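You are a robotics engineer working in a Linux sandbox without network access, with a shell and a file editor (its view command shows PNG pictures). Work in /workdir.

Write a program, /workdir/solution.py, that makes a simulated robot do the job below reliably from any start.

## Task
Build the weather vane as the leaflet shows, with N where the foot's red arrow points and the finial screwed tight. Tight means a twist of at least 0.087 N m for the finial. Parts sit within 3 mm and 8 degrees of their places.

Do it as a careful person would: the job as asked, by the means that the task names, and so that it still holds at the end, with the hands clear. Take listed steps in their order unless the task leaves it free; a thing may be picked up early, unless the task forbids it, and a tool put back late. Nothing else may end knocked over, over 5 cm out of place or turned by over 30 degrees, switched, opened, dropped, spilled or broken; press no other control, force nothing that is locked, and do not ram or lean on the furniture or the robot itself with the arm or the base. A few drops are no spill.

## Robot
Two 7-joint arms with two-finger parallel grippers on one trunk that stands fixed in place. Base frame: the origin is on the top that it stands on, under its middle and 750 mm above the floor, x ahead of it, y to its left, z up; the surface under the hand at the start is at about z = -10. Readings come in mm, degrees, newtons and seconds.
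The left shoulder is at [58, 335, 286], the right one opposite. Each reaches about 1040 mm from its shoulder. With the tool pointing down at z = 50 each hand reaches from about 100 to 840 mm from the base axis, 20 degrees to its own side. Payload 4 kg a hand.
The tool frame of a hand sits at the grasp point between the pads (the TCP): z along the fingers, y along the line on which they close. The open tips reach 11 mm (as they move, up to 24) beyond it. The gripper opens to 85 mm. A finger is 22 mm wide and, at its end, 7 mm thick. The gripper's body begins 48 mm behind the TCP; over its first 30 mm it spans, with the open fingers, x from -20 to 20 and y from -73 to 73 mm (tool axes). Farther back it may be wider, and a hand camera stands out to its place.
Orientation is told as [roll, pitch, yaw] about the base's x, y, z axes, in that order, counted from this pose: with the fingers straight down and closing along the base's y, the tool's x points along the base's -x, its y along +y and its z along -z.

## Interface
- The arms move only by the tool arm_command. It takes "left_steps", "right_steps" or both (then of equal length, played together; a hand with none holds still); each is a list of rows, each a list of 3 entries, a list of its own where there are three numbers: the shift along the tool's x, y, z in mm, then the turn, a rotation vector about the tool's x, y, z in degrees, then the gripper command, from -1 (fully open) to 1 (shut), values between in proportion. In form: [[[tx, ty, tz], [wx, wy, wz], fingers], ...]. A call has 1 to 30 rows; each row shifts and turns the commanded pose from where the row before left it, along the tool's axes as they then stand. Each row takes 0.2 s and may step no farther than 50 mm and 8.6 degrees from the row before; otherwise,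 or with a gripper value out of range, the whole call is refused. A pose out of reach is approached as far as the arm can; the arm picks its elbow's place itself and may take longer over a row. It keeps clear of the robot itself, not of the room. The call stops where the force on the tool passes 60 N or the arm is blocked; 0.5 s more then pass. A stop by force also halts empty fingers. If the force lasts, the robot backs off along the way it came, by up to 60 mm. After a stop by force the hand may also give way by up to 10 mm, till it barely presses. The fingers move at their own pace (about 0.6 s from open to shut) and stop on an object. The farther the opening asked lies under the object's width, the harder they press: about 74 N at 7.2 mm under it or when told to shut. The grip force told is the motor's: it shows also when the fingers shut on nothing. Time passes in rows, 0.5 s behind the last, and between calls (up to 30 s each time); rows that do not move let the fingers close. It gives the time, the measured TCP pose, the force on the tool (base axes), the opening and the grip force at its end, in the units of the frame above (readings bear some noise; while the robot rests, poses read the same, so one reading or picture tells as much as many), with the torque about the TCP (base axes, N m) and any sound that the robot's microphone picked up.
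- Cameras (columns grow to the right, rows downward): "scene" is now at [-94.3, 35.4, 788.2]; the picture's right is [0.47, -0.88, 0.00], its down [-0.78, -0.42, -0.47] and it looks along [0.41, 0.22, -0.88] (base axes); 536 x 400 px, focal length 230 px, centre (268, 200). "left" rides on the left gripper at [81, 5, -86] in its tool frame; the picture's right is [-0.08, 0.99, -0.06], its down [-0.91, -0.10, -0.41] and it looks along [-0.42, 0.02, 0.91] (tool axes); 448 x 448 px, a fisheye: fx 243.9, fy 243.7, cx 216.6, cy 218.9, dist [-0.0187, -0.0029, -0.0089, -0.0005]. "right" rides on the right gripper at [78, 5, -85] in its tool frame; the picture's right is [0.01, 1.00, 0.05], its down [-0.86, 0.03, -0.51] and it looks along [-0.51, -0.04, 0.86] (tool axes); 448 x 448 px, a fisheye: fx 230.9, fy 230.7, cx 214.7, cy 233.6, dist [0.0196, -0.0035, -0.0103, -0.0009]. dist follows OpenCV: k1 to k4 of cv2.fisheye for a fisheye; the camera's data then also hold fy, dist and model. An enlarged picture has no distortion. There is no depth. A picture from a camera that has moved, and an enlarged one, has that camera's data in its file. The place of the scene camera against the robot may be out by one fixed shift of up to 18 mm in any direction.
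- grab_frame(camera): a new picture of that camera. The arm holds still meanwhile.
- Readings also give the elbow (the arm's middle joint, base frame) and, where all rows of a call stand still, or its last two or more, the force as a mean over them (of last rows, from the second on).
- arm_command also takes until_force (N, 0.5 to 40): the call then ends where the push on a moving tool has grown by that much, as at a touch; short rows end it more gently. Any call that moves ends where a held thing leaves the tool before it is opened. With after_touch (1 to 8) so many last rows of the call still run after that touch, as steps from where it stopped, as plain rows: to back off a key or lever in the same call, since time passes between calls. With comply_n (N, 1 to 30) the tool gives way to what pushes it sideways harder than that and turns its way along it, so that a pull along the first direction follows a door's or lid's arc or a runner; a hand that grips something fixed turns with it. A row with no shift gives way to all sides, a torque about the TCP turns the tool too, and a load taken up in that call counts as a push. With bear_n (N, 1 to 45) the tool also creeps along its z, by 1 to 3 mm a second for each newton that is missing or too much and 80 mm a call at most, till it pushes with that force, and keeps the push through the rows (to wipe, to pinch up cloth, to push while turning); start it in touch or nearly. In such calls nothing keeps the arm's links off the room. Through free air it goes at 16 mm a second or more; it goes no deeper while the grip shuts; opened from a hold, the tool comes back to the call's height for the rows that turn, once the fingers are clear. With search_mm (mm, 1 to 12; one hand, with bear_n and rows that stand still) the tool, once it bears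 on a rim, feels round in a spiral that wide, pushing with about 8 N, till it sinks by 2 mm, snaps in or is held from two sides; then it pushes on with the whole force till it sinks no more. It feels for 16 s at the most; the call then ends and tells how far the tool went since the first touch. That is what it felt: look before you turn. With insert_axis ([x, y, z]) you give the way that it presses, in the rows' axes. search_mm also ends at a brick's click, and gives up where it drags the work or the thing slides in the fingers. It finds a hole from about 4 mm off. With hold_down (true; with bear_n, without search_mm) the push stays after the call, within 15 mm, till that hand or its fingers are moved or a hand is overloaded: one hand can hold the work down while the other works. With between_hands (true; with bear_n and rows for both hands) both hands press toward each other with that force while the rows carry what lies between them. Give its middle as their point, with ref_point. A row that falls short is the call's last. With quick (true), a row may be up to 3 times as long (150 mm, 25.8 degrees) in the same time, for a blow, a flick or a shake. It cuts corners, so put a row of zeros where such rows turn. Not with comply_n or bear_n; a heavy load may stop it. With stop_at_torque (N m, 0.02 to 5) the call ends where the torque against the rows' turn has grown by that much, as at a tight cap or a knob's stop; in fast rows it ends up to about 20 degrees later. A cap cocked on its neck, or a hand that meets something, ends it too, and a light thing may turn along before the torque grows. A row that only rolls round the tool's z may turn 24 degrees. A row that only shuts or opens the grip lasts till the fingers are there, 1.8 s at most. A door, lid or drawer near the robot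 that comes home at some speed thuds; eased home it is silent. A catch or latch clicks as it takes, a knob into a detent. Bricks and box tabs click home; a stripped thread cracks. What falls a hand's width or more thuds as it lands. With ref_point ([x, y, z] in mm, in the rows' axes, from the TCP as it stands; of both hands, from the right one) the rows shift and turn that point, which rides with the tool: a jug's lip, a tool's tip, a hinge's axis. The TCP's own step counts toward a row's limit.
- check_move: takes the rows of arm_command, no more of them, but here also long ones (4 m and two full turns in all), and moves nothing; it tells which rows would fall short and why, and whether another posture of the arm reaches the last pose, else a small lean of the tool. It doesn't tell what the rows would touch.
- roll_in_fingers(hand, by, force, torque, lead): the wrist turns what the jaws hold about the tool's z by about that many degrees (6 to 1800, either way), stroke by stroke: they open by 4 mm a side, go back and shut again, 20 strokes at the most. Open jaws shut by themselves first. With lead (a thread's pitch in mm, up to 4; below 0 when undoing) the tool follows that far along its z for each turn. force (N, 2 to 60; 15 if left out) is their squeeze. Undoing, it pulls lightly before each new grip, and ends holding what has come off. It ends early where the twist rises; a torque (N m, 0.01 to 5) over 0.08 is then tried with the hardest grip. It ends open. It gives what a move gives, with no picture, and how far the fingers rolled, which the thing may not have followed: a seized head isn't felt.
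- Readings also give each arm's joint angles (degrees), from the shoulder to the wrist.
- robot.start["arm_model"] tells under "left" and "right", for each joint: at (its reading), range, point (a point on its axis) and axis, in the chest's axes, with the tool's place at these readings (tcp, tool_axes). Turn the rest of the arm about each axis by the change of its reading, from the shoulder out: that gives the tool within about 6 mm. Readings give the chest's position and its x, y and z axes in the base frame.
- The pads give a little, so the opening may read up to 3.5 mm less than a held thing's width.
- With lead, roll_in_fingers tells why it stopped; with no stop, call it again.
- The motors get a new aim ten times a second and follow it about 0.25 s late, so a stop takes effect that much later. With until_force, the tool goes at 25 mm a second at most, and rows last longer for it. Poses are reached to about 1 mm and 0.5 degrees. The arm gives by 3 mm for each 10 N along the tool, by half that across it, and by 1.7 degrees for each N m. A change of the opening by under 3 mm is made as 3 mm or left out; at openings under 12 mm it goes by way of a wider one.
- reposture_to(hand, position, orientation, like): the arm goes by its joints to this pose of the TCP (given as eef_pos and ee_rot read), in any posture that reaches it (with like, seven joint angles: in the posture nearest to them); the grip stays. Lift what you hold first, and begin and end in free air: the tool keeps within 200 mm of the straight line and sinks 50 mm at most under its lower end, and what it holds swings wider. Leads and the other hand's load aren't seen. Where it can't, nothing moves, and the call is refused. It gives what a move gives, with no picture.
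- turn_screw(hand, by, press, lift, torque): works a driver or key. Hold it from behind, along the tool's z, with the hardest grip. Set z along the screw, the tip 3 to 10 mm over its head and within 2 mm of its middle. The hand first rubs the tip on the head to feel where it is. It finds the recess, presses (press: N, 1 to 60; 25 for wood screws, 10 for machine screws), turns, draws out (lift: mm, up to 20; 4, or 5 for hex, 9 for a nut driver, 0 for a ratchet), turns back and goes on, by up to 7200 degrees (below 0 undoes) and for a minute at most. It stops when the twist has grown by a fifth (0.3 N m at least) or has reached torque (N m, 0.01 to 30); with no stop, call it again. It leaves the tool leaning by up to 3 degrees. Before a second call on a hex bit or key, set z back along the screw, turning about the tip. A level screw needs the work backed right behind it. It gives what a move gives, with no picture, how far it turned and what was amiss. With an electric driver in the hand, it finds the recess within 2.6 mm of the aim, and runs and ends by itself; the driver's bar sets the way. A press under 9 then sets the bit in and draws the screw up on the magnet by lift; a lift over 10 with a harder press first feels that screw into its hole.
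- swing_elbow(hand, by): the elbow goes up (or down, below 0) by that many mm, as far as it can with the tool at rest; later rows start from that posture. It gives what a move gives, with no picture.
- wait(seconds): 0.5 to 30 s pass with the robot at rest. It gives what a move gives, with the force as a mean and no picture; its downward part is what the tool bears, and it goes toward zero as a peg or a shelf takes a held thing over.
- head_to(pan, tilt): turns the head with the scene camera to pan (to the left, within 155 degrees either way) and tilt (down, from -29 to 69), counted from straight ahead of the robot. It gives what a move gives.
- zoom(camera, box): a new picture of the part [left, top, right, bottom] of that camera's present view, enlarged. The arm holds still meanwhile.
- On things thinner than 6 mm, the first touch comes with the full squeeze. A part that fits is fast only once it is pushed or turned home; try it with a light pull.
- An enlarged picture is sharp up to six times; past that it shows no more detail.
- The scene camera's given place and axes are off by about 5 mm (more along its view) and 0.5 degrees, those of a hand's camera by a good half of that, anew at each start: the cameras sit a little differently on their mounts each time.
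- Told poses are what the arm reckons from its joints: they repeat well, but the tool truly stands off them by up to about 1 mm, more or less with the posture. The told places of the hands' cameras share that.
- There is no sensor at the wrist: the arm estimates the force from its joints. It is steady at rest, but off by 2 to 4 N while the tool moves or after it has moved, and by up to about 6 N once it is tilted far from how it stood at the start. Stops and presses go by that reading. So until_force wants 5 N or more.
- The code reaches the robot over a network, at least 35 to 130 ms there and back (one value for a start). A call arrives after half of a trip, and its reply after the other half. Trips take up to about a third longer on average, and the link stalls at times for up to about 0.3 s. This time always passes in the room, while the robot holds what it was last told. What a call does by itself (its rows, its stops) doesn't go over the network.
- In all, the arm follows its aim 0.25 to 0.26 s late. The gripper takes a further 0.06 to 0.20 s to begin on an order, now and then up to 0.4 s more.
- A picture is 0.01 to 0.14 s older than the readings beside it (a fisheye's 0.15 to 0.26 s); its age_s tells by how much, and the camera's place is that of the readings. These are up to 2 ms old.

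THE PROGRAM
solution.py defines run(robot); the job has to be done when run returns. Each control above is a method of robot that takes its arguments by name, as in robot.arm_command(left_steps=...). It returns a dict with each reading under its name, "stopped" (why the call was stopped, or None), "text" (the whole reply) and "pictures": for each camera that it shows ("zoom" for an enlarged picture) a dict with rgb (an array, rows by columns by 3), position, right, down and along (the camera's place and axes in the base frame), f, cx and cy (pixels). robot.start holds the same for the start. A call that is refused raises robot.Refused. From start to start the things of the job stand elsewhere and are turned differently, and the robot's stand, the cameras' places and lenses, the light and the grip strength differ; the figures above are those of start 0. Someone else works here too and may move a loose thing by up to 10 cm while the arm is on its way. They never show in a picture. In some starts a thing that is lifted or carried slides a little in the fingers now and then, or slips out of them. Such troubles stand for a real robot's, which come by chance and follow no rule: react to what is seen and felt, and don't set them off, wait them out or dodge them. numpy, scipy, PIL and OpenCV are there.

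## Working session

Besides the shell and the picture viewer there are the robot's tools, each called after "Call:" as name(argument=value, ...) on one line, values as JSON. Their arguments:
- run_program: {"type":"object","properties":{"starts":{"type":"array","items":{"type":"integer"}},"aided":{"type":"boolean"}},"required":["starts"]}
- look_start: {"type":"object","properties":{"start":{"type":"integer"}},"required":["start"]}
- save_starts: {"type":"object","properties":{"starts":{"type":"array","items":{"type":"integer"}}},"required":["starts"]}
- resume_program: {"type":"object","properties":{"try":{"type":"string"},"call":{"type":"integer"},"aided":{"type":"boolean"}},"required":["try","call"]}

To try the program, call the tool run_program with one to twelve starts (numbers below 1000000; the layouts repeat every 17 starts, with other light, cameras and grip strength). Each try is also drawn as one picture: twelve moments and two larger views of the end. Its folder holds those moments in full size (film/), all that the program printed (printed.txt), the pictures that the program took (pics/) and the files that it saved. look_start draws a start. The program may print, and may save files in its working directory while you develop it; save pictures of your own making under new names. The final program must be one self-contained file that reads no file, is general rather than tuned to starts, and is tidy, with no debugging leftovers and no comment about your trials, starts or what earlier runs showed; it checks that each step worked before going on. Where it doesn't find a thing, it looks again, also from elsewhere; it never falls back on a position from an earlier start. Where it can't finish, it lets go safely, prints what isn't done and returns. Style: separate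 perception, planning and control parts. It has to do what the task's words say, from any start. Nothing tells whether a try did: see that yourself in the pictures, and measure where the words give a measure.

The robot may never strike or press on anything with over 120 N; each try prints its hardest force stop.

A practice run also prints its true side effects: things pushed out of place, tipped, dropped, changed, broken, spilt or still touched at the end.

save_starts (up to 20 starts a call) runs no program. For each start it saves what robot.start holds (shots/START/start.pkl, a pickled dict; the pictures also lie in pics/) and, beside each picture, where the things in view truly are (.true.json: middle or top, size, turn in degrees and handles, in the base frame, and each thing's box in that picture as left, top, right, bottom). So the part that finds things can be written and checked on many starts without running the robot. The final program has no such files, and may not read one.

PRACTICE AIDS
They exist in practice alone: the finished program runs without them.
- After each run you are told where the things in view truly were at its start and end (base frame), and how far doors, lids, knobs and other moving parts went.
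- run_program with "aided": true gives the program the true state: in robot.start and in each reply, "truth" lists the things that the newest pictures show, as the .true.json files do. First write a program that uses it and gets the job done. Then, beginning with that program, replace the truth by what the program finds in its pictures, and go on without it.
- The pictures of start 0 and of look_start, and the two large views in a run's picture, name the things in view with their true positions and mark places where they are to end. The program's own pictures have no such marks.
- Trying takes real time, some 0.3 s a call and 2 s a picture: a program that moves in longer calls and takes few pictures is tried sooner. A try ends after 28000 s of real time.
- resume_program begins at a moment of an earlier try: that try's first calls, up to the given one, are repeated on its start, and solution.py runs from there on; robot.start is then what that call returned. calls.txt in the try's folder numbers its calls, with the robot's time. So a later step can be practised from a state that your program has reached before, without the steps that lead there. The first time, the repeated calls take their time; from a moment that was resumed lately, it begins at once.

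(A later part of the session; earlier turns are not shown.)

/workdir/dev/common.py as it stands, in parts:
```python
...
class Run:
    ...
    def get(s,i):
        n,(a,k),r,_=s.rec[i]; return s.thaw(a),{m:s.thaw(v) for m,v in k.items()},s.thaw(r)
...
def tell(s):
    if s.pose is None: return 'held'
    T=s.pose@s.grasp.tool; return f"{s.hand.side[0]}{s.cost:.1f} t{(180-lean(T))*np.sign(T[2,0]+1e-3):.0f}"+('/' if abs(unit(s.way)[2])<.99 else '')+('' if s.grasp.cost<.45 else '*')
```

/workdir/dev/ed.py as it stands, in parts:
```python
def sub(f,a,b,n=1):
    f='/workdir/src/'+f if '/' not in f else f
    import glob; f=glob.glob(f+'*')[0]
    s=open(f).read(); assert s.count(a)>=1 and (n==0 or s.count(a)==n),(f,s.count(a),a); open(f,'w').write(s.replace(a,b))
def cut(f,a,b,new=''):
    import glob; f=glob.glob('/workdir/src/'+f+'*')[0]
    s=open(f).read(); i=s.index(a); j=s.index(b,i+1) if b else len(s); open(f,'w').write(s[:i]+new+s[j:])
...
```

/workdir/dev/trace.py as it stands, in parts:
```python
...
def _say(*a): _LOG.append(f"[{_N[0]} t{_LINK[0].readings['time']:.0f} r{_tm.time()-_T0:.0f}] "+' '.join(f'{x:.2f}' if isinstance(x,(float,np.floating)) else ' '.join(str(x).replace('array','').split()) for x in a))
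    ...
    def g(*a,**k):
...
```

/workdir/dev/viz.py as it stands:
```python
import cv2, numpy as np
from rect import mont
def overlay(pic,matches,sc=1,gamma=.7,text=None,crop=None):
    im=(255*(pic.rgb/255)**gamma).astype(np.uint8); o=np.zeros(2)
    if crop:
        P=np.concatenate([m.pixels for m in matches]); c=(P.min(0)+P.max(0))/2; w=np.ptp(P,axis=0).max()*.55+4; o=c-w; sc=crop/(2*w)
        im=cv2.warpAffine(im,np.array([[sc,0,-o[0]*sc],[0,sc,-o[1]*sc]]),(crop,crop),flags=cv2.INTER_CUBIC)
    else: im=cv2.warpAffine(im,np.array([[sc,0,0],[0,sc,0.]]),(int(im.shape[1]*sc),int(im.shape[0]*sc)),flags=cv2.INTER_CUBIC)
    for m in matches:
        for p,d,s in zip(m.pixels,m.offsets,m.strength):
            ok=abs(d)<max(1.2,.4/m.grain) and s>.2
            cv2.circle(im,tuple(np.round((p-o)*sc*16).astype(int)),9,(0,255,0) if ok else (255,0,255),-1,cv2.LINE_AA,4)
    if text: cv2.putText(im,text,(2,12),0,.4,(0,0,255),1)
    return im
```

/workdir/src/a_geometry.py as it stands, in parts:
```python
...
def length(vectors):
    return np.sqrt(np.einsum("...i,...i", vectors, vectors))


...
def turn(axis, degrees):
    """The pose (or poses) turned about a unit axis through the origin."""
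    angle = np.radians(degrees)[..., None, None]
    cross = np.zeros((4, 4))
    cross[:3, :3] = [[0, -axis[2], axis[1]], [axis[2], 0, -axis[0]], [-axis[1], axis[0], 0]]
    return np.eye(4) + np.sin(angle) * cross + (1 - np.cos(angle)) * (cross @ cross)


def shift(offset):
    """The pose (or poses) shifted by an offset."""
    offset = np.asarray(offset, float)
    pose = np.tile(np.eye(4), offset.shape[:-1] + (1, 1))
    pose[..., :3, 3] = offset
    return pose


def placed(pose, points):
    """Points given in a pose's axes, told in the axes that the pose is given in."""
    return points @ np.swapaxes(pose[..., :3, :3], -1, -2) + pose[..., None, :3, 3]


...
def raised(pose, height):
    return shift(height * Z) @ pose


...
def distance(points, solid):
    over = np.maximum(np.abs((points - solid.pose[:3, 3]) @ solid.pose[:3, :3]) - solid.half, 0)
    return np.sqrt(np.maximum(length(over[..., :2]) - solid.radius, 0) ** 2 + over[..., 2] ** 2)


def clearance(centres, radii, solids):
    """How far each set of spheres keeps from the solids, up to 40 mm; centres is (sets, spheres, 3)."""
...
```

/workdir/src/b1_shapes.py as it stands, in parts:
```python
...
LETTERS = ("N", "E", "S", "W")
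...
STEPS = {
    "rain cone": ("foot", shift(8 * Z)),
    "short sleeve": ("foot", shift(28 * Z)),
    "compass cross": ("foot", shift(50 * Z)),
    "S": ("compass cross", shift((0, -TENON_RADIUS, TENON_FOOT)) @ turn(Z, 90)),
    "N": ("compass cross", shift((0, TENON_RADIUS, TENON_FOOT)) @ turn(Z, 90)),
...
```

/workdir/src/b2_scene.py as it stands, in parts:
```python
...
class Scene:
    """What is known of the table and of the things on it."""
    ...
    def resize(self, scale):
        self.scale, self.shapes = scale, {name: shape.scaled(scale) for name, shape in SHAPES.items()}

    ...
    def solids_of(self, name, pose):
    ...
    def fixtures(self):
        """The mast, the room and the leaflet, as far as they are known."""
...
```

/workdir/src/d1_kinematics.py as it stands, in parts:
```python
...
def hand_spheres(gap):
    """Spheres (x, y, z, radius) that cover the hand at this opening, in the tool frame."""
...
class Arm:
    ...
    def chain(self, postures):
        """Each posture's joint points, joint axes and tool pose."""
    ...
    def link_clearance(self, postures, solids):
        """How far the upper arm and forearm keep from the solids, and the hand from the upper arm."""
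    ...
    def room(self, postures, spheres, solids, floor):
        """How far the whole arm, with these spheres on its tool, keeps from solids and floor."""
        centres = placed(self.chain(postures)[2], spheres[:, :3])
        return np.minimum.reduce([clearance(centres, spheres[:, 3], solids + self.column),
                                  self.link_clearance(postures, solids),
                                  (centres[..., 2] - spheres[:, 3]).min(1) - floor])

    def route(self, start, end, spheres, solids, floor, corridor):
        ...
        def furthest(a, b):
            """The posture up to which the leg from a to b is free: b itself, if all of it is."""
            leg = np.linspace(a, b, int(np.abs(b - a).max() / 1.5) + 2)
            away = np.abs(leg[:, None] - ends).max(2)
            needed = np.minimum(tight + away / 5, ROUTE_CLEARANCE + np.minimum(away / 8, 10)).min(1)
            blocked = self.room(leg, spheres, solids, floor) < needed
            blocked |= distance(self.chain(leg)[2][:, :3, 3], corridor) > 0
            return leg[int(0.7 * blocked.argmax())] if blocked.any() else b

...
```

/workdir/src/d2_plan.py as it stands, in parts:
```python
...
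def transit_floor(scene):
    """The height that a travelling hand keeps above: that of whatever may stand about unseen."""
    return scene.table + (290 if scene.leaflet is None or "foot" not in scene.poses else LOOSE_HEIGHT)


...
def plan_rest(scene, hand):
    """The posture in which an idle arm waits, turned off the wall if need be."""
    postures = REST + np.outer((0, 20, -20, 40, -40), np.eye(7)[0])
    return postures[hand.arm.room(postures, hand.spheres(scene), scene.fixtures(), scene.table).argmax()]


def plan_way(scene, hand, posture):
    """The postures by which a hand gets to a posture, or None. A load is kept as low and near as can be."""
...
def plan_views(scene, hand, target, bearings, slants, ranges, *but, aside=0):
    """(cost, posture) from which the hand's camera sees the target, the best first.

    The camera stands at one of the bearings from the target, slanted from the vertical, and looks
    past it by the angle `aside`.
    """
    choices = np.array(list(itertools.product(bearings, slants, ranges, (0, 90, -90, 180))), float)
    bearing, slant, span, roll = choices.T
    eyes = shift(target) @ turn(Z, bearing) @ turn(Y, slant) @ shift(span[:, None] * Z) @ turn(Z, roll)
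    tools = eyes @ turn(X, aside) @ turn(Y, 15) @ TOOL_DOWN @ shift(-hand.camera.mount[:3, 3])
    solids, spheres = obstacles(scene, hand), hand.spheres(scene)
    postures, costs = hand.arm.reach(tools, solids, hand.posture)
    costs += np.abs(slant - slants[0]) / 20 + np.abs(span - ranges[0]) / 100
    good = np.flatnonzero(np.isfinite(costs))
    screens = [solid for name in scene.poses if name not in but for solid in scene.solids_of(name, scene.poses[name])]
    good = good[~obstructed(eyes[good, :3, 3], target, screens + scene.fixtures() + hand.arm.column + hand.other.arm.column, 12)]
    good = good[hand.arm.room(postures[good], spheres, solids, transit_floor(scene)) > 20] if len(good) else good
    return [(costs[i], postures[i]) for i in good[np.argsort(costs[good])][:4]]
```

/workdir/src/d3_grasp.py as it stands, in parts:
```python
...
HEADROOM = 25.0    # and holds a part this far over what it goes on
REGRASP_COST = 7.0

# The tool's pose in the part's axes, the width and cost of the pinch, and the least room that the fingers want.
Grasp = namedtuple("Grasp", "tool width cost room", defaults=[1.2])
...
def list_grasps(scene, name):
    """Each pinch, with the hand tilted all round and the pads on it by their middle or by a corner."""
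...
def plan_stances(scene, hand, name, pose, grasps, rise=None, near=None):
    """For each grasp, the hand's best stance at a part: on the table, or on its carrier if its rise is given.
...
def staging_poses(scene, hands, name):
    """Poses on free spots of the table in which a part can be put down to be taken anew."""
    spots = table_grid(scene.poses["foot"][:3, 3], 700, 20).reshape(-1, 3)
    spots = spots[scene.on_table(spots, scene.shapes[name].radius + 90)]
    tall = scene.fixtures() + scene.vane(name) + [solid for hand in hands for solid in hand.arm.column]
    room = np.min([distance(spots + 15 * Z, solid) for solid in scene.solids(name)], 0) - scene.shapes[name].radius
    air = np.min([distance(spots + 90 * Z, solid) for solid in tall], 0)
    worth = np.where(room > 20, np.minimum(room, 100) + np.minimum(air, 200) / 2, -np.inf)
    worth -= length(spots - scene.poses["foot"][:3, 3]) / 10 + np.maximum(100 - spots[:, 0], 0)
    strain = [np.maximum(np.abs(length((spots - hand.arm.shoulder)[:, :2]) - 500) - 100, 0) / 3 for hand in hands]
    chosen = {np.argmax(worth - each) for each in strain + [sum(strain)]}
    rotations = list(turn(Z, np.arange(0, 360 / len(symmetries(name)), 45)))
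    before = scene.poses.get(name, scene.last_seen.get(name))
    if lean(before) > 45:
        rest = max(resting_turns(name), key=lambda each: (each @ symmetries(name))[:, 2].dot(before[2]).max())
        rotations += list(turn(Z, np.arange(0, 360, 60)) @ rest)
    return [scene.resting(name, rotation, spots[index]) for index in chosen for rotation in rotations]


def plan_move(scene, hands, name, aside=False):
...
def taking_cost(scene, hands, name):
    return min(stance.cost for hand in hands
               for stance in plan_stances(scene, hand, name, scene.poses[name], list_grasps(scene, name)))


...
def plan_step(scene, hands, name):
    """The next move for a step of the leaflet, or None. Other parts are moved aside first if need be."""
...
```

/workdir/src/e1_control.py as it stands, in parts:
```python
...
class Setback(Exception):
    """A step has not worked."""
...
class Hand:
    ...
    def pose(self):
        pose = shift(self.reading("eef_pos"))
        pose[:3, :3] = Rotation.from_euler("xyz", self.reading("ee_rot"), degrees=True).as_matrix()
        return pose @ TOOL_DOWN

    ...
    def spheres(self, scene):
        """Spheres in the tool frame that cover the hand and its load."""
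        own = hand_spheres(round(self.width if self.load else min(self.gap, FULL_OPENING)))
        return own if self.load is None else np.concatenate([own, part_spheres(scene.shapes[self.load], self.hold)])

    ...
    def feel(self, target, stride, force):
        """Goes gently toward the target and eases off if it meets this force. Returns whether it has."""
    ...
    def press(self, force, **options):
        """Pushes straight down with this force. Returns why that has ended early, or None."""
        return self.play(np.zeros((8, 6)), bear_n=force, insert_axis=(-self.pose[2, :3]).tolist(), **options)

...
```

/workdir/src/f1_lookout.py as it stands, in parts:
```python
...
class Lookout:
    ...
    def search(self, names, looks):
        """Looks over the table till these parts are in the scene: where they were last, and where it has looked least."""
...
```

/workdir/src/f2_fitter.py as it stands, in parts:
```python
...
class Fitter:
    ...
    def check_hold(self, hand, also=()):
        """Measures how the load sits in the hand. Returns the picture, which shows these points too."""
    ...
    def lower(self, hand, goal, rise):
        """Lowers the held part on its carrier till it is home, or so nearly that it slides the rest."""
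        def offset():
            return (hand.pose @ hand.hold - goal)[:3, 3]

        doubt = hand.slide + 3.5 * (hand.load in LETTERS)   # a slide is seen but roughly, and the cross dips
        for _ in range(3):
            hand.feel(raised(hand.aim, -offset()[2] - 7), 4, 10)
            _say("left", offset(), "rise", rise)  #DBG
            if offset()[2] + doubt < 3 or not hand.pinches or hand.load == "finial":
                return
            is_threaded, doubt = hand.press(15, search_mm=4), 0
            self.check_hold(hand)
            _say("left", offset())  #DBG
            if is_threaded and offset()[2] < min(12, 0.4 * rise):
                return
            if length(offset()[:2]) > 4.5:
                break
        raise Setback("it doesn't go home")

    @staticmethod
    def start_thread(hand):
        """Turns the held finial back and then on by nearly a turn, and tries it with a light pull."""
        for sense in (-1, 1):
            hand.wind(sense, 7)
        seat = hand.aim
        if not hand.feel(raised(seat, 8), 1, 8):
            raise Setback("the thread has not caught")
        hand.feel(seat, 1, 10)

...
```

```bash
cd /workdir && W=170 dev/lg 031_start142 "===== N held" | grep -vE "no way th|identify" | sed -n 22,48p; cat dev/common.py | head -70
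```

```text
[337]  l 1 [284.0 82.9 147.3] F [0.0 0.2 -2.9] gap 8.40 76.90  
[338] measure_hold#157 p102 W dw [ 0.2 0.1 -0. ] rt [0. 0. 0.] sup 0.89 sh 0.67
[338] refit#158 p102 compass cross d [-0.5 0.5 0. 0. 0. 0. ] sup 0.52 sh 0.29
[339]  l 1 [284.0 82.9 147.2] F [-0.2 0.4 -2.7] gap 8.40 76.60  
[340]  l 11 u10 [284.3 83.6 119.5] F [-0.1 3.5 -0.9] gap 8.40 77.60 TOUCH 
[340] left [0.5 1. 8.8] rise 11.51
[341]  l 8 {'bear_n': 15 'search_mm': 4} [289.9 86.1 110.5] F [-3.6 5.5 8.3] gap 8.40 76.70  
[342] measure_hold#159 p103 W dw [-0. 0.6 0. ] rt [ 0. -1.3 0. ] sup 0.89 sh 0.67
[342] left [ 5.2 3.1 -0.2]
[342] SETBACK it doesn't go home
[343]  l 8 u20 [292.3 84.3 143.3] F [0.2 1.3 -3.0] gap 8.40 76.90  
[344]  l 1 [294.0 82.9 139.2] F [1.1 -0.3 -1.3] gap 8.40 76.60  
[345]  l 1 [294.3 82.9 139.4] F [0.8 -0.4 -1.0] gap 20.90 0.10  heard: thud
[346]  l 1 u20 [291.7 84.1 143.7] F [0.5 0.9 -0.3] gap 20.90 0.10  
[347]  l 1 [293.9 82.1 139.8] F [-0.4 1.6 0.2] gap 20.90 0.20  
[351] find_on_carrier#160 p104 W off [ 0.7 -1. -2.4 -0.1 -0. -1.1] sup 0.24 sh 0.96
[352] find_on_carrier#161 p105 W off [ 0.5 -1.2 2.8 -0.3 -0. -0.5] sup 0.24 sh 1.00
[355] find_on_carrier#162 p106 W off [ 0.1 3.4 -4.6 0.2 -0.1 2.1] sup 0.18 sh 0.94
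[356] find_on_carrier#163 p107 W off [ 0.2 -0.5 8.2 -0.3 -0.1 -1.4] sup 0.19 sh 1.00
[360] find_on_carrier#164 p108 W off [ 0.2 -0.8 4.9 -0.3 0.2 2.6] sup 0.17 sh 1.00
[361] find_on_carrier#165 p109 W off [ 1.1 -0.4 11.5 -0.1 -0.1 -0.1] sup 0.17 sh 1.00
[367] find_on_carrier#166 p110 W off [ 1.5 0.7 0.1 0.2 -0.3 1.7] sup 0.25 sh 0.98
[368] find_on_carrier#167 p111 W off [-2. -2.5 -4.2 -0.1 0. 0.9] sup 0.28 sh 0.92
[383] plan_step#188 None
[383] SETBACK it is out of sight or out of reach
[386] find_on_carrier#189 p123 W off [ 0.4 -1.1 -2.6 0.2 -0.1 2.8] sup 0.30 sh 0.98
[387] find_on_carrier#190 p124 W off [ 0.3 -1.1 -2.7 0.2 -0.1 2.8] sup 0.27 sh 0.97
import sys,glob,pickle,time
sys.path.insert(0,'/workdir/dev')
for _f in sorted(glob.glob('/workdir/src/*.py')): exec(compile(open(_f).read(),_f,'exec'),globals())
from viz import *
np.set_printoptions(precision=2, suppress=True, linewidth=170)
import os,json
from PIL import Image
class Run:
    def __init__(s,d):
        s.d=d if '/' in str(d) else sorted(glob.glob(f'/workdir/runs/{int(d):03d}_*'))[0]
        s.rec,s.start=pickle.load(open(s.d+'/rec.pkl','rb')); s.n=int(s.d.split('start')[1].split('_')[0])
        s.files=sorted((f for f in glob.glob(s.d+'/pics/*.png') if not os.path.basename(f).startswith('000_')),key=lambda f:int(os.path.basename(f).split('_')[0]))
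    def rgb(s,p): return np.array(Image.open(s.files[int(str(p).lstrip('p'))]).convert('RGB'))
    def thaw(s,x):
        if isinstance(x,dict) and len(x)==1:
            (k,v),=x.items()
            if k=='PIC':
                d,c,cv=s.thaw(v); p=Picture(dict(d,rgb=s.rgb(d['file'])),c,cv); p.file=d['file']; return p
            if k=='SHAPE': return Shape(*v)
            if k=='SCENE':
                sc=Scene(); sc.__dict__.update(v); sc.poses=dict(sc.poses); sc.leaflet=s.thaw(sc.leaflet)
                if sc.scale not in _SH: sc.resize(sc.scale); _SH[sc.scale]=sc.shapes
                sc.shapes=_SH[sc.scale]; return sc
            if k=='NT': return globals()[v[0]](*s.thaw(v[1]))
            if k=='HAND':
                hs=fake_hands(s.start); h=hs[v['side']=='right']; h.posture=v['posture']; h.other.posture=v['other']; h.gap=v['gap']; h.load=v['load']; h.hold=v['hold']; h.width=v.get('width'); h.arm.shunned=v.get('shunned',[]); h.camera.mount=v['mount']; h.pose=v['pose']; return h
        if isinstance(x,(list,tuple)): return type(x)(s.thaw(v) for v in x)
        return x
    def get(s,i):
        n,(a,k),r,_=s.rec[i]; return s.thaw(a),{m:s.thaw(v) for m,v in k.items()},s.thaw(r)
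    def all(s,name): return [i for i,r in enumerate(s.rec) if r[0]==name]
_SH={}
def fake_hands(st):
    from types import SimpleNamespace as NS
    hs=[]
    for side in('left','right'):
        h=NS(side=side,arm=Arm(st['arm_model'][side],shift(st['chest position'])),posture=REST.copy(),gap=85,load=None,hold=None,shunned=[],camera=NS(mount=shift((80,5,-85))))
        h.spheres=Hand.spheres.__get__(h); hs.append(h)
    hs[0].other,hs[1].other=hs[::-1]; return hs
LAY=pickle.load(open('/workdir/dev/layouts.pkl','rb'))

FEET=pickle.load(open('/workdir/dev/feet.pkl','rb')); ROOMS=pickle.load(open('/workdir/dev/rooms.pkl','rb'))
def short(n): return n[0].upper() if 'letter' in n else n
def true_scene(l):
    sc=Scene(); L=LAY[l]; sc.resize(1.04); sc.table=-5.; sc.poses['foot']=FEET[l]
    for n,t in L.items():
        if n!='leaflet': n=short(n); sc.poses[n]=sc.resting(n,turn(Z,t['yaw']+180*(n=='finial'))@resting_turns(n)[0],np.array(t['centre']))
    p=ROOMS[l][0] if ROOMS[l][0] is not None else shift((621,167,-5))@turn(Z,-105)@shift((0,-95,0))
    sc.leaflet=Leaflet(p,1.06,10); return sc,fake_hands(pickle.load(open(f'/workdir/shots/{l}/start.pkl','rb')))
def tell(s):
    if s.pose is None: return 'held'
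    T=s.pose@s.grasp.tool; return f"{s.hand.side[0]}{s.cost:.1f} t{(180-lean(T))*np.sign(T[2,0]+1e-3):.0f}"+('/' if abs(unit(s.way)[2])<.99 else '')+('' if s.grasp.cost<.45 else '*')
```

View /workdir/runs/031_start134/film.png

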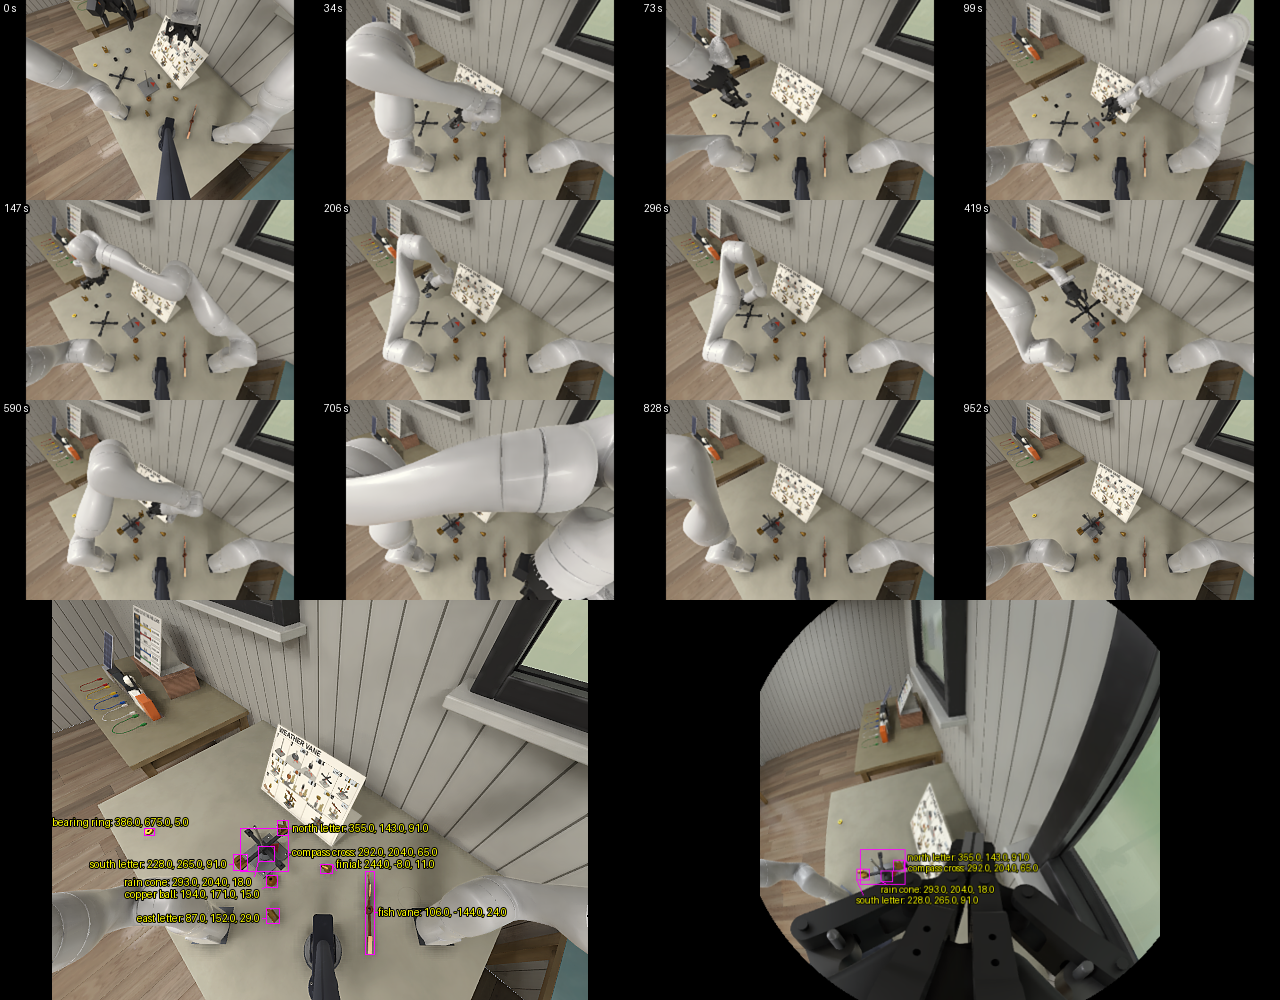

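```bash
cd /workdir && cat > dev/drops.py <<'EOF'
import glob,re,sys
import numpy as np
num=r'[-\d.]+'
def vec(s): return np.array([float(x) for x in re.findall(r'-?\d+\.?\d*',s)])
for f in sorted(glob.glob('/workdir/runs/*/log.txt')):
    if f.split('/')[-2][:3]<(sys.argv[1] if len(sys.argv)>1 else '000'): continue
    L=open(f).read().split('\n'); name=None; force=None; last=None
    for i,l in enumerate(L):
        m=re.search(r'===== (.*?) (held|[lr]\d)',l)
        if m: name=m[1]
        m=re.search(r'gap ([\d.]+) ([\d.]+)',l)
        if 'held thing left' in l:
            p=vec(re.search(r' at (\[.*?\])',l)[1] if 'STOP' in l else re.search(r'\} (\[.*?\])',l)[1])
            found=None
            for k in L[i+1:]:
                q=re.search(r'===== '+re.escape(name or 'zz')+r' [lr]\S+ \S+ \S+ at (\[.*?\])',k)
                if q: found=vec(q[1]); break
            lean=None
            for k in L[i+1:i+200]:
                q=re.search(r'identify.* '+re.escape(name or 'zz')+r' (\[.*?\]) yaw \S+ lean (\S+) sup (\S+)',k)
                if q and float(q[3])>.7: lean=float(q[2]); found=vec(q[1]); break
            print(f.split('/')[-2],name,'F',force,'carry' if 'STOP' in l else 'rows',p.round(),'travel',None if found is None else round(np.linalg.norm((found-p)[:2])),'lean',lean)
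        if m and float(m[2])>3: force=float(m[2])
EOF
python3 dev/drops.py
```

```text
Traceback (most recent call last):
  File "/workdir/dev/drops.py", line 13, in <module>
    p=vec(re.search(r' at (\[.*?\])',l)[1] if 'STOP' in l else re.search(r'\} (\[.*?\])',l)[1])
          ~~~~~~~~~~~~~~~~~~~~~~~~~~~~~^^^
TypeError: 'NoneType' object is not subscriptable
```

```bash
cd /workdir && sed -i "s/if 'held thing left' in l:/if 'held thing left' in l and (' at [' in l or '} [' in l):/" dev/drops.py && python3 dev/drops.py; grep -c "has left the hand" runs/0[23]*/log.txt | grep -v ":0"
```

```text
017_start4 compass cross F 45.7 rows [510. 252.  82.] travel 11 lean 0.0
022_start0 S F 73.5 rows [255. -64. 105.] travel 2 lean 0.0
022_start0 S F 73.3 rows [257. -63. 121.] travel 43 lean 97.8
022_start0 finial F 72.5 rows [305. 281. 258.] travel 1 lean None
022_start0 finial F 60.0 rows [304. 283. 257.] travel 1 lean None
022_start0 finial F 59.3 rows [304. 282. 260.] travel 1 lean None
022_start0 finial F 60.2 rows [304. 281. 261.] travel 1 lean None
022_start0 finial F 65.5 rows [305. 282. 261.] travel 0 lean None
022_start0 finial F 64.9 rows [305. 281. 264.] travel 1 lean None
022_start0 finial F 64.7 rows [305. 281. 266.] travel 1 lean None
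022_start0 finial F 64.8 rows [305. 281. 267.] travel 1 lean None
022_start0 finial F 61.6 rows [304. 282. 258.] travel 1 lean None
022_start0 finial F 61.3 rows [305. 281. 258.] travel 1 lean None
022_start0 finial F 61.5 rows [306. 281. 264.] travel 1 lean None
022_start0 finial F 65.0 rows [304. 283. 263.] travel None lean None
022_start1 finial F 73.5 rows [411. 518.  65.] travel 44 lean 108.83
026_start2 short sleeve F 32.8 rows [235. 282. 208.] travel None lean None
026_start6 E F 44.4 carry [ 386. -264.  206.] travel 118 lean 98.07
026_start7 rain cone F 3.9 rows [330. 329.  17.] travel 10 lean None
027_start103 bearing ring F 83.5 carry [377. 230. 252.] travel 107 lean 0.0
027_start107 long sleeve F 92.8 carry [356. 254. 120.] travel 29 lean 90.02
027_start11 compass cross F 90.7 rows [463. 213.  85.] travel 59 lean 0.0
027_start110 N F 30.1 rows [348. -55.  90.] travel 8 lean 0.0
027_start110 finial F 28.4 rows [308. -34.  67.] travel 5 lean 0.0
027_start111 copper ball F 71.8 carry [308. 223. 199.] travel 158 lean 0.0
027_start114 W F 65.3 rows [ 246. -438.   92.] travel 15 lean 0.0
027_start114 fish vane F 65.9 rows [ 175. -202.   48.] travel 1 lean 0.0
027_start115 rain cone F 4.3 rows [ 680. -201.  684.] travel 670 lean None
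027_start115 rain cone F 3.3 rows [ 676. -202.  686.] travel 666 lean None
027_start115 rain cone F 8.1 rows [ 672. -198.  685.] travel None lean None
027_start7 rain cone F 13.4 rows [329. 308.  34.] travel 11 lean 0.0
027_start7 rain cone F 6.5 rows [329. 311.  17.] travel 11 lean 0.0
027_start7 rain cone F 19.1 rows [329. 311.  44.] travel 11 lean 0.0
027_start7 rain cone F 15.0 rows [328. 312.  31.] travel 11 lean 0.0
027_start7 rain cone F 3.3 rows [327. 313.  17.] travel 11 lean 0.0
027_start7 rain cone F 12.6 rows [327. 314.  32.] travel 11 lean 0.0
028_start7 rain cone F 4.1 rows [329. 308.  16.] travel None lean None
030_start124 E F 75.8 rows [ 283. -350.  113.] travel 25 lean 91.23
030_start124 fish vane F 73.2 carry [ 506. -447.  105.] travel 4 lean 0.0
030_start124 fish vane F 75.5 rows [ 503. -450.   68.] travel 6 lean 0.0
030_start126 copper ball F 47.2 rows [ 28. 474.  78.] travel 25 lean 0.0
030_start128 rain cone F None rows [404. 504.  16.] travel None lean None
030_start131 rain cone F None rows [221. 436.  15.] travel None lean None
030_start132 rain cone F 49.8 rows [281. 183.  71.] travel None lean None
030_start134 rain cone F 31.6 rows [591. 461.  87.] travel 9 lean 0.0
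031_start122 S F 43.0 rows [ 207. -103.  129.] travel 30 lean 98.13
031_start124 rain cone F 8.8 carry [ 377. -133.  200.] travel 90 lean 180.0
031_start134 W F 92.8 carry [-199.  -50.  249.] travel None lean None
031_start138 rain cone F 6.9 rows [289. 134.  95.] travel 65 lean 180.0
031_start143 rain cone F None rows [330. 309.  17.] travel None lean None
031_start147 short sleeve F 66.2 rows [169. 182.  81.] travel 56 lean 89.91
031_start147 N F 76.0 carry [455.  43. 136.] travel 3 lean 0.0
runs/026_start7/log.txt:1
runs/027_start11/log.txt:1
runs/027_start110/log.txt:2
runs/027_start114/log.txt:2
runs/027_start7/log.txt:4
runs/030_start124/log.txt:3
runs/030_start126/log.txt:1
runs/030_start134/log.txt:1
runs/031_start122/log.txt:1
runs/031_start138/log.txt:1
runs/031_start147/log.txt:1
```

```bash
cd /workdir && cat dev/extra.py; cat > /tmp/a.py <<'EOF'
exec(open('/workdir/dev/common.py').read())
r=Run('/workdir/runs/031_start150')
a,k,m=r.get(156); scene,hands=a[0],a[1]
h=hands[0]; print(h.load,h.posture,m.put.posture)
way=plan_way(scene,h,m.put.posture); print(way)
sp=h.spheres(scene); W=scene.solids_of('W',scene.poses['W'])
leg=np.linspace(h.posture,way[0],21); T=h.arm.chain(leg)[2]
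C=placed(T,sp[:,:3])
for i in range(21):
    d=np.min([distance(C[i],s)-sp[:,3] for s in W],0); print(T[i,:3,3].round(), d.min().round(1), sp[d.argmin()].round())
a,k,m=r.get(152); t=m.take; sp=hand_spheres(45)
for s in np.linspace(0,1,6):
    C=placed(shift(s*t.way)@t.pose@t.grasp.tool,sp[:,:3]); d=np.min([distance(C,x)-sp[:,3] for x in W],0); print('take',s,d.min().round(1),sp[d.argmin()].round())
h=a[1][0]; h.gap=45; scene=a[0]; way=plan_way(scene,h,t.posture); print(h.posture,way)
for p,q in zip([h.posture]+way,way):
    leg=np.linspace(p,q,41); T=h.arm.chain(leg)[2]; C=placed(T,sp[:,:3]); d=np.min([distance(C,s)-sp[:,3] for s in W],0); i,j=np.unravel_index(d.argmin(),d.shape); print(d.min(),i,sp[j],T[i,:3,3], h.arm.link_clearance(leg,W).min())
EOF
python3 /tmp/a.py; for s in 124 138 143; do W=150 dev/lg 031_start$s | grep -v identify | sed -n 6,14p; done
```

```text
def _tell(s):
    if s.pose is None: return 'held'
    T=s.pose@s.grasp.tool; return f"{s.hand.side[0]}{s.cost:.1f} t{(180-lean(T))*np.sign(T[2,0]+1e-3):.0f} w{s.grasp.width:.1f} at {s.pose[:3,3].round()}"+('/' if abs(unit(s.way)[2])<.99 else '')
_watch('plan_step',lambda r,*a:(None,) if r is None else ('=====',r.name,_tell(r.take),'>',_tell(r.put),r.mounts))
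def _rf(r,p,s,n,pose,*a,**k):
    d=step_between(pose,r.pose); return p.file,n,'d',d.ravel(),'sup',r.support,'shown',r.match.share_shown
_watch('refit',_rf)
def _mh(r,p,s,n,T,H,sq):
    d=step_between(T@H,r.pose); return p.file,n,'dw',d[:3],'rt',d[3:]@T[:3,:3],'sup',r.support,'sh',r.match.share_shown
_watch('measure_hold',_mh)
_watch('find_on_carrier',lambda r,p,s,n,*a:(p.file,n,'off',step_between(s.goal(n),r.pose),'sup',r.support,'sh',r.match.share_shown))
_watch('find_again',_rf)
bearing ring [-72.3  63.6 -28.7 105.4  10.5  78.9 154.7] [-50.61  39.74 -37.53 110.77 -13.28  88.55 145.64]
[array([-50.61,  39.74, -37.53, 110.77, -13.28,  88.55, 145.64])]
[187. 445.  62.] 40.7 [  6. -18.  19.   5.]
[194. 440.  71.] 32.6 [  6. -18.  19.   5.]
[200. 435.  80.] 25.3 [  6. -18.  19.   5.]
[207. 430.  89.] 17.0 [  6. -19.  12.   5.]
[212. 424.  98.] 8.6 [  6. -19.  12.   5.]
[218. 417. 107.] 0.2 [  6. -19.  12.   5.]
[223. 411. 116.] -5.4 [ -9. -13.  22.  10.]
[228. 404. 125.] -9.2 [ -9. -13.  22.  10.]
[233. 396. 134.] -1.0 [ -9. -13.  22.  10.]
[237. 389. 143.] 7.9 [ -9. -13.  22.  10.]
[240. 381. 152.] 16.7 [ -9. -13.  22.  10.]
[244. 373. 161.] 25.6 [ -9. -13.  22.  10.]
[247. 365. 170.] 34.9 [-15.  -0.  11.  10.]
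[249. 357. 179.] 43.3 [-9. 12. 22. 10.]
[251. 348. 188.] 52.5 [-9. 12. 22. 10.]
[253. 339. 197.] 62.6 [-9. 12. 22. 10.]
[254. 330. 205.] 73.3 [-9. 12. 22. 10.]
[255. 321. 214.] 84.4 [-9. 12. 22. 10.]
[255. 312. 222.] 95.7 [-9. 12. 22. 10.]
[255. 303. 231.] 107.2 [-9. 12. 22. 10.]
[254. 293. 239.] 118.8 [-9. 12. 22. 10.]
take 0.0 7.0 [  5. -47. -43.  12.]
take 0.2 7.9 [  5. -44. -28.  12.]
take 0.4 12.3 [  5. -44. -28.  12.]
take 0.6000000000000001 18.5 [  5. -44. -28.  12.]
take 0.8 27.4 [  8. -36. -20.  12.]
take 1.0 33.6 [  6. -26.  17.   5.]
[  87.8   38.4   -0.7  113.1 -154.5  -86.7  -68.2] [array([ -11.33,   18.78,  -59.92,  125.81, -100.97,  -44.6 ,   -1.81]), array([-80.31,  56.97, -48.03, 113.24,   0.22,  62.71, 122.02]), array([-71.59,  63.39, -27.48, 105.31,   9.72,  78.88, 155.54])]
181.34118016281997 5 [10.   23.5  21.07  1.  ] [239.32 155.97 174.27] 40.0
23.893342528978444 40 [ -8.    35.5  -19.93  12.  ] [300.45 388.61 112.56] 40.0
-4.2354235327409535 12 [ 6.5  26.36 17.07  4.86] [268.85 404.06  91.59] 40.0
[164] find_again#130 p82 rain cone d [-0.1 0.1 0. 0. 0. 0. ] sup 0.94 sh 1.00
[165]  l 6 u10 [422.4 -84.7 12.8] F [-1.1 -0.1 -1.4] gap 72.30 0.10  
[166]  l 1 [422.7 -84.0 13.3] F [3.4 0.5 0.5] gap 51.20 9.90  
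[168]  l 16 u20 [421.6 -84.1 92.3] F [0.2 1.2 -1.1] gap 51.20 8.80  
[169] measure_hold#131 p83 rain cone dw [-0.3 -0.3 0. ] rt [-0. 0. 0.] sup 0.96 sh 0.92
[169] plan_step#132 ===== rain cone held > l1.0 t54 w55.7 at [ 306. -167. -1.] True
[170] STOP reposture_to [ 334. -148. 264.] at [376.6 -133.2 199.7] [29.7 39.0 1.5 99.7 -69.8 61.6 132.3] the held thing left the tool
[170] SETBACK the left arm has been stopped on its way
[185] plan_step#153 None
[152] find_again#88 p59 rain cone d [-0.2 -0.3 0. 0. 0. 0. ] sup 0.95 sh 1.00
[153]  r 6 u10 [289.2 133.4 15.1] F [-0.2 -0.1 -1.2] gap 67.20 0.10  
[154]  r 1 [288.9 133.4 15.4] F [0.7 0.5 -0.5] gap 45.60 6.90  
[156]  r 16 u20 [288.7 133.7 94.7] F [0.6 0.0 -3.0] gap 44.00 0.00 the held thing left the tool 
[157]  r 1 u20 [288.8 132.5 95.6] F [1.0 -0.6 -2.3] gap 44.00 0.10  
[157] SETBACK the part has left the hand
[171] plan_step#105 None
[171] SETBACK it is out of sight or out of reach
[189] plan_step#130 None
[133] find_again#81 p55 rain cone d [0.7 0.1 0. 0. 0. 0. ] sup 0.96 sh 1.00
[134]  r 6 u10 [330.4 309.1 17.5] F [-0.4 0.3 0.8] gap 69.20 0.10  
[135]  r 1 [330.5 308.8 16.9] F [-0.2 0.5 0.7] gap 48.00 10.50 the held thing left the tool 
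[137]  r 17 u20 [330.4 308.0 96.8] F [0.8 1.6 -0.9] gap 47.20 5.90  
[138] measure_hold#82 p56 rain cone dw [0.2 1.4 0. ] rt [-0. 0. 0.] sup 0.96 sh 0.88
[138] plan_step#83 ===== rain cone held > r1.3 t54 w53.1 at [203. 286. 3.] True
[141]  r 1 [212.7 280.8 241.0] F [-0.3 0.8 1.4] gap 47.20 5.80  
[142] measure_hold#84 p57 rain cone dw [ 0.7 -0.4 0. ] rt [ 0. -0. 0.] sup 0.96 sh 0.91
[142] refit#85 p57 foot d [0.1 0.2 0. 0. 0. 0. ] sup 0.96 sh 0.36
```

```bash
cd /workdir && cat dev/ed.py && cat > /tmp/e.py <<'EOF'
exec(open('/workdir/dev/ed.py').read())
sub('d1','''        """How far the whole arm, with these spheres on its tool, keeps from solids and floor."""
        centres = placed(self.chain(postures)[2], spheres[:, :3])
        return np.minimum.reduce([clearance(centres, spheres[:, 3], solids + self.column),
                                  self.link_clearance(postures, solids),
                                  (centres[..., 2] - spheres[:, 3]).min(1) - floor])
''','''        """For each posture: how far the tool's spheres and the links keep from the solids, and the spheres from the floor."""
        centres = placed(self.chain(postures)[2], spheres[:, :3])
        return np.column_stack([clearance(centres, spheres[:, 3], solids + self.column),
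                                self.link_clearance(postures, solids),
                                (centres[..., 2] - spheres[:, 3]).min(1) - floor])
''')
sub('d1','''            away = np.abs(leg[:, None] - ends).max(2)
''','''            away = np.abs(leg[:, None] - ends).max(2, keepdims=True)
''')
sub('d1','''            blocked = self.room(leg, spheres, solids, floor) < needed
''','''            blocked = (self.room(leg, spheres, solids, floor) < needed).any(1)
''')
sub('d2','scene.fixtures(), scene.table).argmax()]','scene.fixtures(), scene.table).min(1).argmax()]')
sub('d2','transit_floor(scene)) > 20]','transit_floor(scene)).min(1) > 20]')
sub('d3','''        rotations += list(turn(Z, np.arange(0, 360, 60)) @ rest)
''','''        rotations += list(turn(Z, np.arange(0, 360, 60)) @ rest)
    if lean(before) > 135:
        rotations += list(turn(Z, np.arange(0, 360, 30)) @ TIPPING)
''')
sub('d3','''REGRASP_COST = 7.0
''','''REGRASP_COST = 7.0
TIPPING = turn(Y, 54)   # a part that is upside down is turned this far and left to tip over
''')
cut('f2','        doubt = hand.slide + 3.5','    @staticmethod\n    def start_thread','''        doubt = hand.slide   # a slide is seen but roughly
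        for _ in range(3):
            hand.feel(raised(hand.aim, -offset()[2] - 7), 4, 10)
            _say("left", offset(), "rise", rise)  #DBG
            if offset()[2] + doubt < 3 or not hand.pinches or hand.load == "finial":
                return
            is_threaded, doubt = hand.press(15, search_mm=4), 0
            self.check_hold(hand)
            _say("left", offset())  #DBG
            if offset()[2] < (12 if is_threaded and hand.load not in LETTERS else 4.5):
                return
            if length(offset()[:2]) > 4.5:
                break
        raise Setback("it doesn't go home")

''')
EOF
python3 /tmp/e.py; sed -n '/def lower/,/def start_thread/p' src/f2_fitter.py
cat > /tmp/a.py <<'EOF'
exec(open('/workdir/dev/common.py').read())
for d,i in (('031_start124',153),('031_start138',105),('031_start129',142),('031_start142',188)):
    r=Run('/workdir/runs/'+d); a,k,m=r.get(i); scene,hands,name=a
    hands[0].other,hands[1].other=hands[1],hands[0]
    if name not in scene.poses: print(d,'not seen'); continue
    t=time.time(); m=plan_step(scene,hands,name); print(d,name,scene.poses[name][:3,3],lean(scene.poses[name]),m and (m.name,tell(m.take),tell(m.put),lean(m.put.pose),m.cost),time.time()-t, taking_cost(scene,hands,name))
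EOF
python3 /tmp/a.py
```

```text
def sub(f,a,b,n=1):
    f='/workdir/src/'+f if '/' not in f else f
    import glob; f=glob.glob(f+'*')[0]
    s=open(f).read(); assert s.count(a)>=1 and (n==0 or s.count(a)==n),(f,s.count(a),a); open(f,'w').write(s.replace(a,b))
def cut(f,a,b,new=''):
    import glob; f=glob.glob('/workdir/src/'+f+'*')[0]
    s=open(f).read(); i=s.index(a); j=s.index(b,i+1) if b else len(s); open(f,'w').write(s[:i]+new+s[j:])
def add(f,new):
    import glob; f=glob.glob('/workdir/src/'+f+'*')[0]; open(f,'a').write(new)
    def lower(self, hand, goal, rise):
        """Lowers the held part on its carrier till it is home, or so nearly that it slides the rest."""
        def offset():
            return (hand.pose @ hand.hold - goal)[:3, 3]

        doubt = hand.slide   # a slide is seen but roughly
        for _ in range(3):
            hand.feel(raised(hand.aim, -offset()[2] - 7), 4, 10)
            _say("left", offset(), "rise", rise)  #DBG
            if offset()[2] + doubt < 3 or not hand.pinches or hand.load == "finial":
                return
            is_threaded, doubt = hand.press(15, search_mm=4), 0
            self.check_hold(hand)
            _say("left", offset())  #DBG
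            if offset()[2] < (12 if is_threaded and hand.load not in LETTERS else 4.5):
                return
            if length(offset()[:2]) > 4.5:
                break
        raise Setback("it doesn't go home")

    @staticmethod
    def start_thread(hand):
031_start124 rain cone [ 433.75 -203.29   11.75] 180.0 None 133.00581121444702 0.29250592201202574
031_start138 rain cone [353.61 131.07  11.77] 180.0 None 72.73271775245667 0.4103593332566167
031_start129 W [ 345.52 -117.44    5.42] 99.19624603908642 None 39.116090059280396 7.414444184681976
031_start142 W [315.1   82.62   4.3 ] 99.17057758216411 None 53.298752546310425 12.733774920929411
```

```bash
cd /workdir && cat > /tmp/a.py <<'EOF'
exec(open('/workdir/dev/common.py').read())
import cProfile,pstats
for d,i in (('031_start138',105),('031_start129',142),('031_start142',188)):
    r=Run('/workdir/runs/'+d); a,k,m=r.get(i); scene,hands,name=a
    G=list_grasps(scene,name); print(d,len(G))
    def show(pose,rise=None):
        S=[s for h in hands for s in plan_stances(scene,h,name,pose,G,rise)]
        return ' '.join(f"{s.hand.side[0]}{j%len(G)}/w{s.grasp.width:.0f}/{180-lean(s.pose@s.grasp.tool):.0f}:{s.cost:.0f}" for j,s in enumerate(S) if np.isfinite(s.cost) and (name!='rain cone' or lean(s.pose@s.grasp.tool)<130))
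    print(show(scene.poses[name]))
    st=staging_poses(scene,hands,name); print(len(st))
    if name=='rain cone':
        for p in st[7:19:4]: print(lean(p),show(p))
    else:
        pr=cProfile.Profile(); pr.enable(); [show(p) for p in st[:10]]; pr.disable(); 
        if '129' in d: pstats.Stats(pr).sort_stats('cumtime').print_stats(16)
EOF
python3 /tmp/a.py | cut -c1-900
```

```text
031_start138 120
l19/w51/54:1 l20/w51/54:2 l22/w51/63:3 l23/w51/63:2 r19/w51/54:1 r20/w51/54:1 r22/w51/63:3 r23/w51/63:2
19
54.0 l24/w51/54:5 l96/w51/54:2 l97/w51/54:1 l98/w51/54:2 l99/w51/63:3 l100/w51/63:2 l101/w51/63:2 r24/w51/54:8 r96/w51/54:3 r97/w51/54:3 r98/w51/54:3 r99/w51/63:4 r100/w51/63:3 r101/w51/63:3
54.0 l60/w51/54:3 l61/w51/54:3 l62/w51/54:3 r24/w51/54:5 r60/w51/54:1 r61/w51/54:1 r62/w51/54:1 r63/w51/63:2 r64/w51/63:1 r65/w51/63:2 r96/w51/54:2 r97/w51/54:2 r98/w51/54:2 r99/w51/63:3 r100/w51/63:2 r101/w51/63:2 r104/w51/72:4
54.0 l60/w51/54:2 l61/w51/54:2 l62/w51/54:2
031_start129 588
l350/w54/9:10 l352/w54/9:12 l353/w54/9:8 l359/w54/13:9 l365/w54/20:8 l371/w54/29:8 l377/w54/37:9 l383/w54/46:10 l389/w54/55:11 l438/w54/46:12 l444/w54/37:10 l450/w54/29:9 l456/w54/20:9 l462/w54/13:11 l465/w54/13:9 l471/w54/9:9 l472/w54/9:7 l473/w54/9:13 l479/w54/13:9 l485/w54/20:8 l491/w54/29:8 l497/w54/37:8 l503/w54/46:9 l509/w54/55:10 l558/w54/46:12 l564/w54/37:10 l570/w54/29:9 l576/w54/20:9 l579/w54/20:15 l582/w54/13:9 l585/w54/13:12 l586/w54/13:8 r350/w54/9:9 r352/w54/9:12 r353/w54/9:8 r359/w54/13:9 r365/w54/20:8 r371/w54/29:8 r377/w54/37:8 r383/w54/46:9 r389/w54/55:9 r395/w54/64:10 r438/w54/46:10 r444/w54/37:10 r450/w54/29:9 r456/w54/20:9 r462/w54/13:10 r465/w54/13:9 r471/w54/9:9 r472/w54/9:7 r473/w54/9:13 r479/w54/13:9 r485/w54/20:8 r491/w54/29:8 r497/w54/37:8 r503/w54/46:9 r509/w54/55:9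 r515/w54/64:10 r558/w54/46:10 r564/w54/37:10 r570/w54/29:9 r576/w54/20:9 r579/w54/20:15 r582/w5
20
         9075809 function calls in 10.189 seconds

   Ordered by: cumulative time
   List reduced from 184 to 16 due to restriction <16>

   ncalls  tottime  percall  cumtime  percall filename:lineno(function)
       10    0.002    0.000   10.191    1.019 /tmp/a.py:6(show)
       20    0.097    0.005   10.175    0.509 /workdir/src/d3_grasp.py:89(plan_stances)
    11640    0.744    0.000    7.065    0.001 /workdir/src/a_geometry.py:110(clearance)
   416501    3.696    0.000    5.262    0.000 /workdir/src/a_geometry.py:105(distance)
     1440    0.076    0.000    4.211    0.003 /workdir/src/d3_grasp.py:69(crowding)
       60    0.072    0.001    3.156    0.053 /workdir/src/d1_kinematics.py:121(reach)
     2520    0.030    0.000    2.494    0.001 /workdir/src/d1_kinematics.py:112(link_clearance)
   494424    0.809    0.000    1.892    0.000 /workdir/src/a_geometry.py:26(length)
    16200    0.161    0.000    1.616    0.000 /workdir/src/b2_scene.py:70(solids_of)
     2640    0.011    0.000    1.598    0.001 /workdir/src/b2_scene.py:94(vane)
   778069    1.122    0.000    1.122    0.000 {method 'reduce' of 'numpy.ufunc' objects}
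   494424    0.781    0.000    0.781    0.000 {built-in method numpy._core._multiarray_umath.c_einsum}
    61900    0.329    0.000    0.708    0.000 /workdir/src/a_geometry.py:100(box)
     3772    0.228    0.000    0.585    0.000 /workdir/src/d1_kinematics.py:53(chain)
   233301    0.071    0.000    0.561    0.000 {method 'min' of 'numpy.ndarray' objects}


031_start142 584
l484/w59/28:13 r484/w59/28:13
30
```

```bash
cd /workdir && cat > /tmp/a.py <<'EOF'
exec(open('/workdir/dev/common.py').read())
from collections import Counter
sc=Scene()
for s in (.96,1.0,1.07):
    sc.resize(s)
    for name in STEPS:
        G=list_grasps(sc,name); print(s,name,dict(Counter((round(g.width),round(g.cost-abs(0),1)//1) for g in G)))
sc.resize(1.0)
for name in 'WN':
    print(name,sorted({int(round(180-lean(g.tool))) for g in list_grasps(sc,name) if round(g.width)==32}))
EOF
python3 /tmp/a.py | cut -c1-200
```

```text
0.96 rain cone {(50, 0.0): 120}
0.96 short sleeve {(25, 0.0): 120, (21, 4.0): 120}
0.96 compass cross {(25, 0.0): 58, (11, 2.0): 92}
0.96 S {(8, 0.0): 54, (31, 2.0): 320, (31, 3.0): 160, (19, 4.0): 240, (54, 7.0): 240}
0.96 N {(8, 0.0): 54, (31, 2.0): 320, (31, 3.0): 160, (19, 4.0): 240, (54, 7.0): 240}
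0.96 W {(8, 0.0): 54, (31, 3.0): 48, (31, 2.0): 18, (19, 4.0): 240, (54, 7.0): 240}
0.96 E {(8, 0.0): 54, (31, 2.0): 320, (31, 3.0): 160, (19, 4.0): 240, (54, 7.0): 240}
0.96 copper ball {(35, 0.0): 120, (29, 4.0): 120}
0.96 long sleeve {(17, 0.0): 240, (17, 4.0): 120, (38, 4.0): 120}
0.96 bearing ring {(27, 0.0): 120, (10, 4.0): 120}
0.96 fish vane {(21, 0.0): 157, (7, 2.0): 104, (8, 4.0): 178, (7, 4.0): 80}
0.96 finial {(27, 0.0): 240}
1.0 rain cone {(52, 0.0): 120}
1.0 short sleeve {(26, 0.0): 120, (22, 4.0): 120}
1.0 compass cross {(26, 0.0): 62, (12, 2.0): 93}
1.0 S {(8, 0.0): 54, (32, 2.0): 320, (32, 3.0): 160, (20, 4.0): 240, (56, 7.0): 240}
1.0 N {(8, 0.0): 54, (32, 2.0): 320, (32, 3.0): 160, (20, 4.0): 240, (56, 7.0): 240}
1.0 W {(8, 0.0): 54, (32, 3.0): 44, (32, 2.0): 14, (20, 4.0): 240, (56, 7.0): 240}
1.0 E {(8, 0.0): 54, (32, 2.0): 320, (32, 3.0): 160, (20, 4.0): 240, (56, 7.0): 240}
1.0 copper ball {(36, 0.0): 120, (30, 4.0): 120}
1.0 long sleeve {(18, 0.0): 240, (18, 4.0): 120, (40, 4.0): 120}
1.0 bearing ring {(28, 0.0): 120, (10, 4.0): 120}
1.0 fish vane {(22, 0.0): 152, (7, 2.0): 108, (8, 4.0): 178, (7, 4.0): 88}
1.0 finial {(28, 0.0): 240}
1.07 rain cone {(56, 0.0): 120}
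1.07 short sleeve {(28, 0.0): 120, (24, 4.0): 120}
1.07 compass cross {(28, 0.0): 62, (13, 2.0): 96}
1.07 S {(9, 0.0): 54, (34, 2.0): 320, (34, 3.0): 160, (21, 4.0): 240, (60, 7.0): 240}
1.07 N {(9, 0.0): 54, (34, 2.0): 320, (34, 3.0): 160, (21, 4.0): 240, (60, 7.0): 240}
1.07 W {(9, 0.0): 54, (34, 3.0): 44, (34, 2.0): 14, (21, 4.0): 240, (60, 7.0): 240}
1.07 E {(9, 0.0): 54, (34, 2.0): 320, (34, 3.0): 160, (21, 4.0): 240, (60, 7.0): 240}
1.07 copper ball {(39, 0.0): 120, (32, 4.0): 120}
1.07 long sleeve {(19, 0.0): 240, (19, 4.0): 120, (43, 4.0): 120}
1.07 bearing ring {(30, 0.0): 120, (11, 4.0): 120}
1.07 fish vane {(24, 0.0): 139, (7, 2.0): 124, (9, 4.0): 177, (7, 4.0): 88}
1.07 finial {(30, 0.0): 240}
W [117, 126, 135, 144, 153, 162, 171, 180]
N [0, 9, 18, 27, 36, 45, 54, 63, 72, 81, 90, 99, 108, 117, 126, 135, 144, 153, 162, 171, 180]
```

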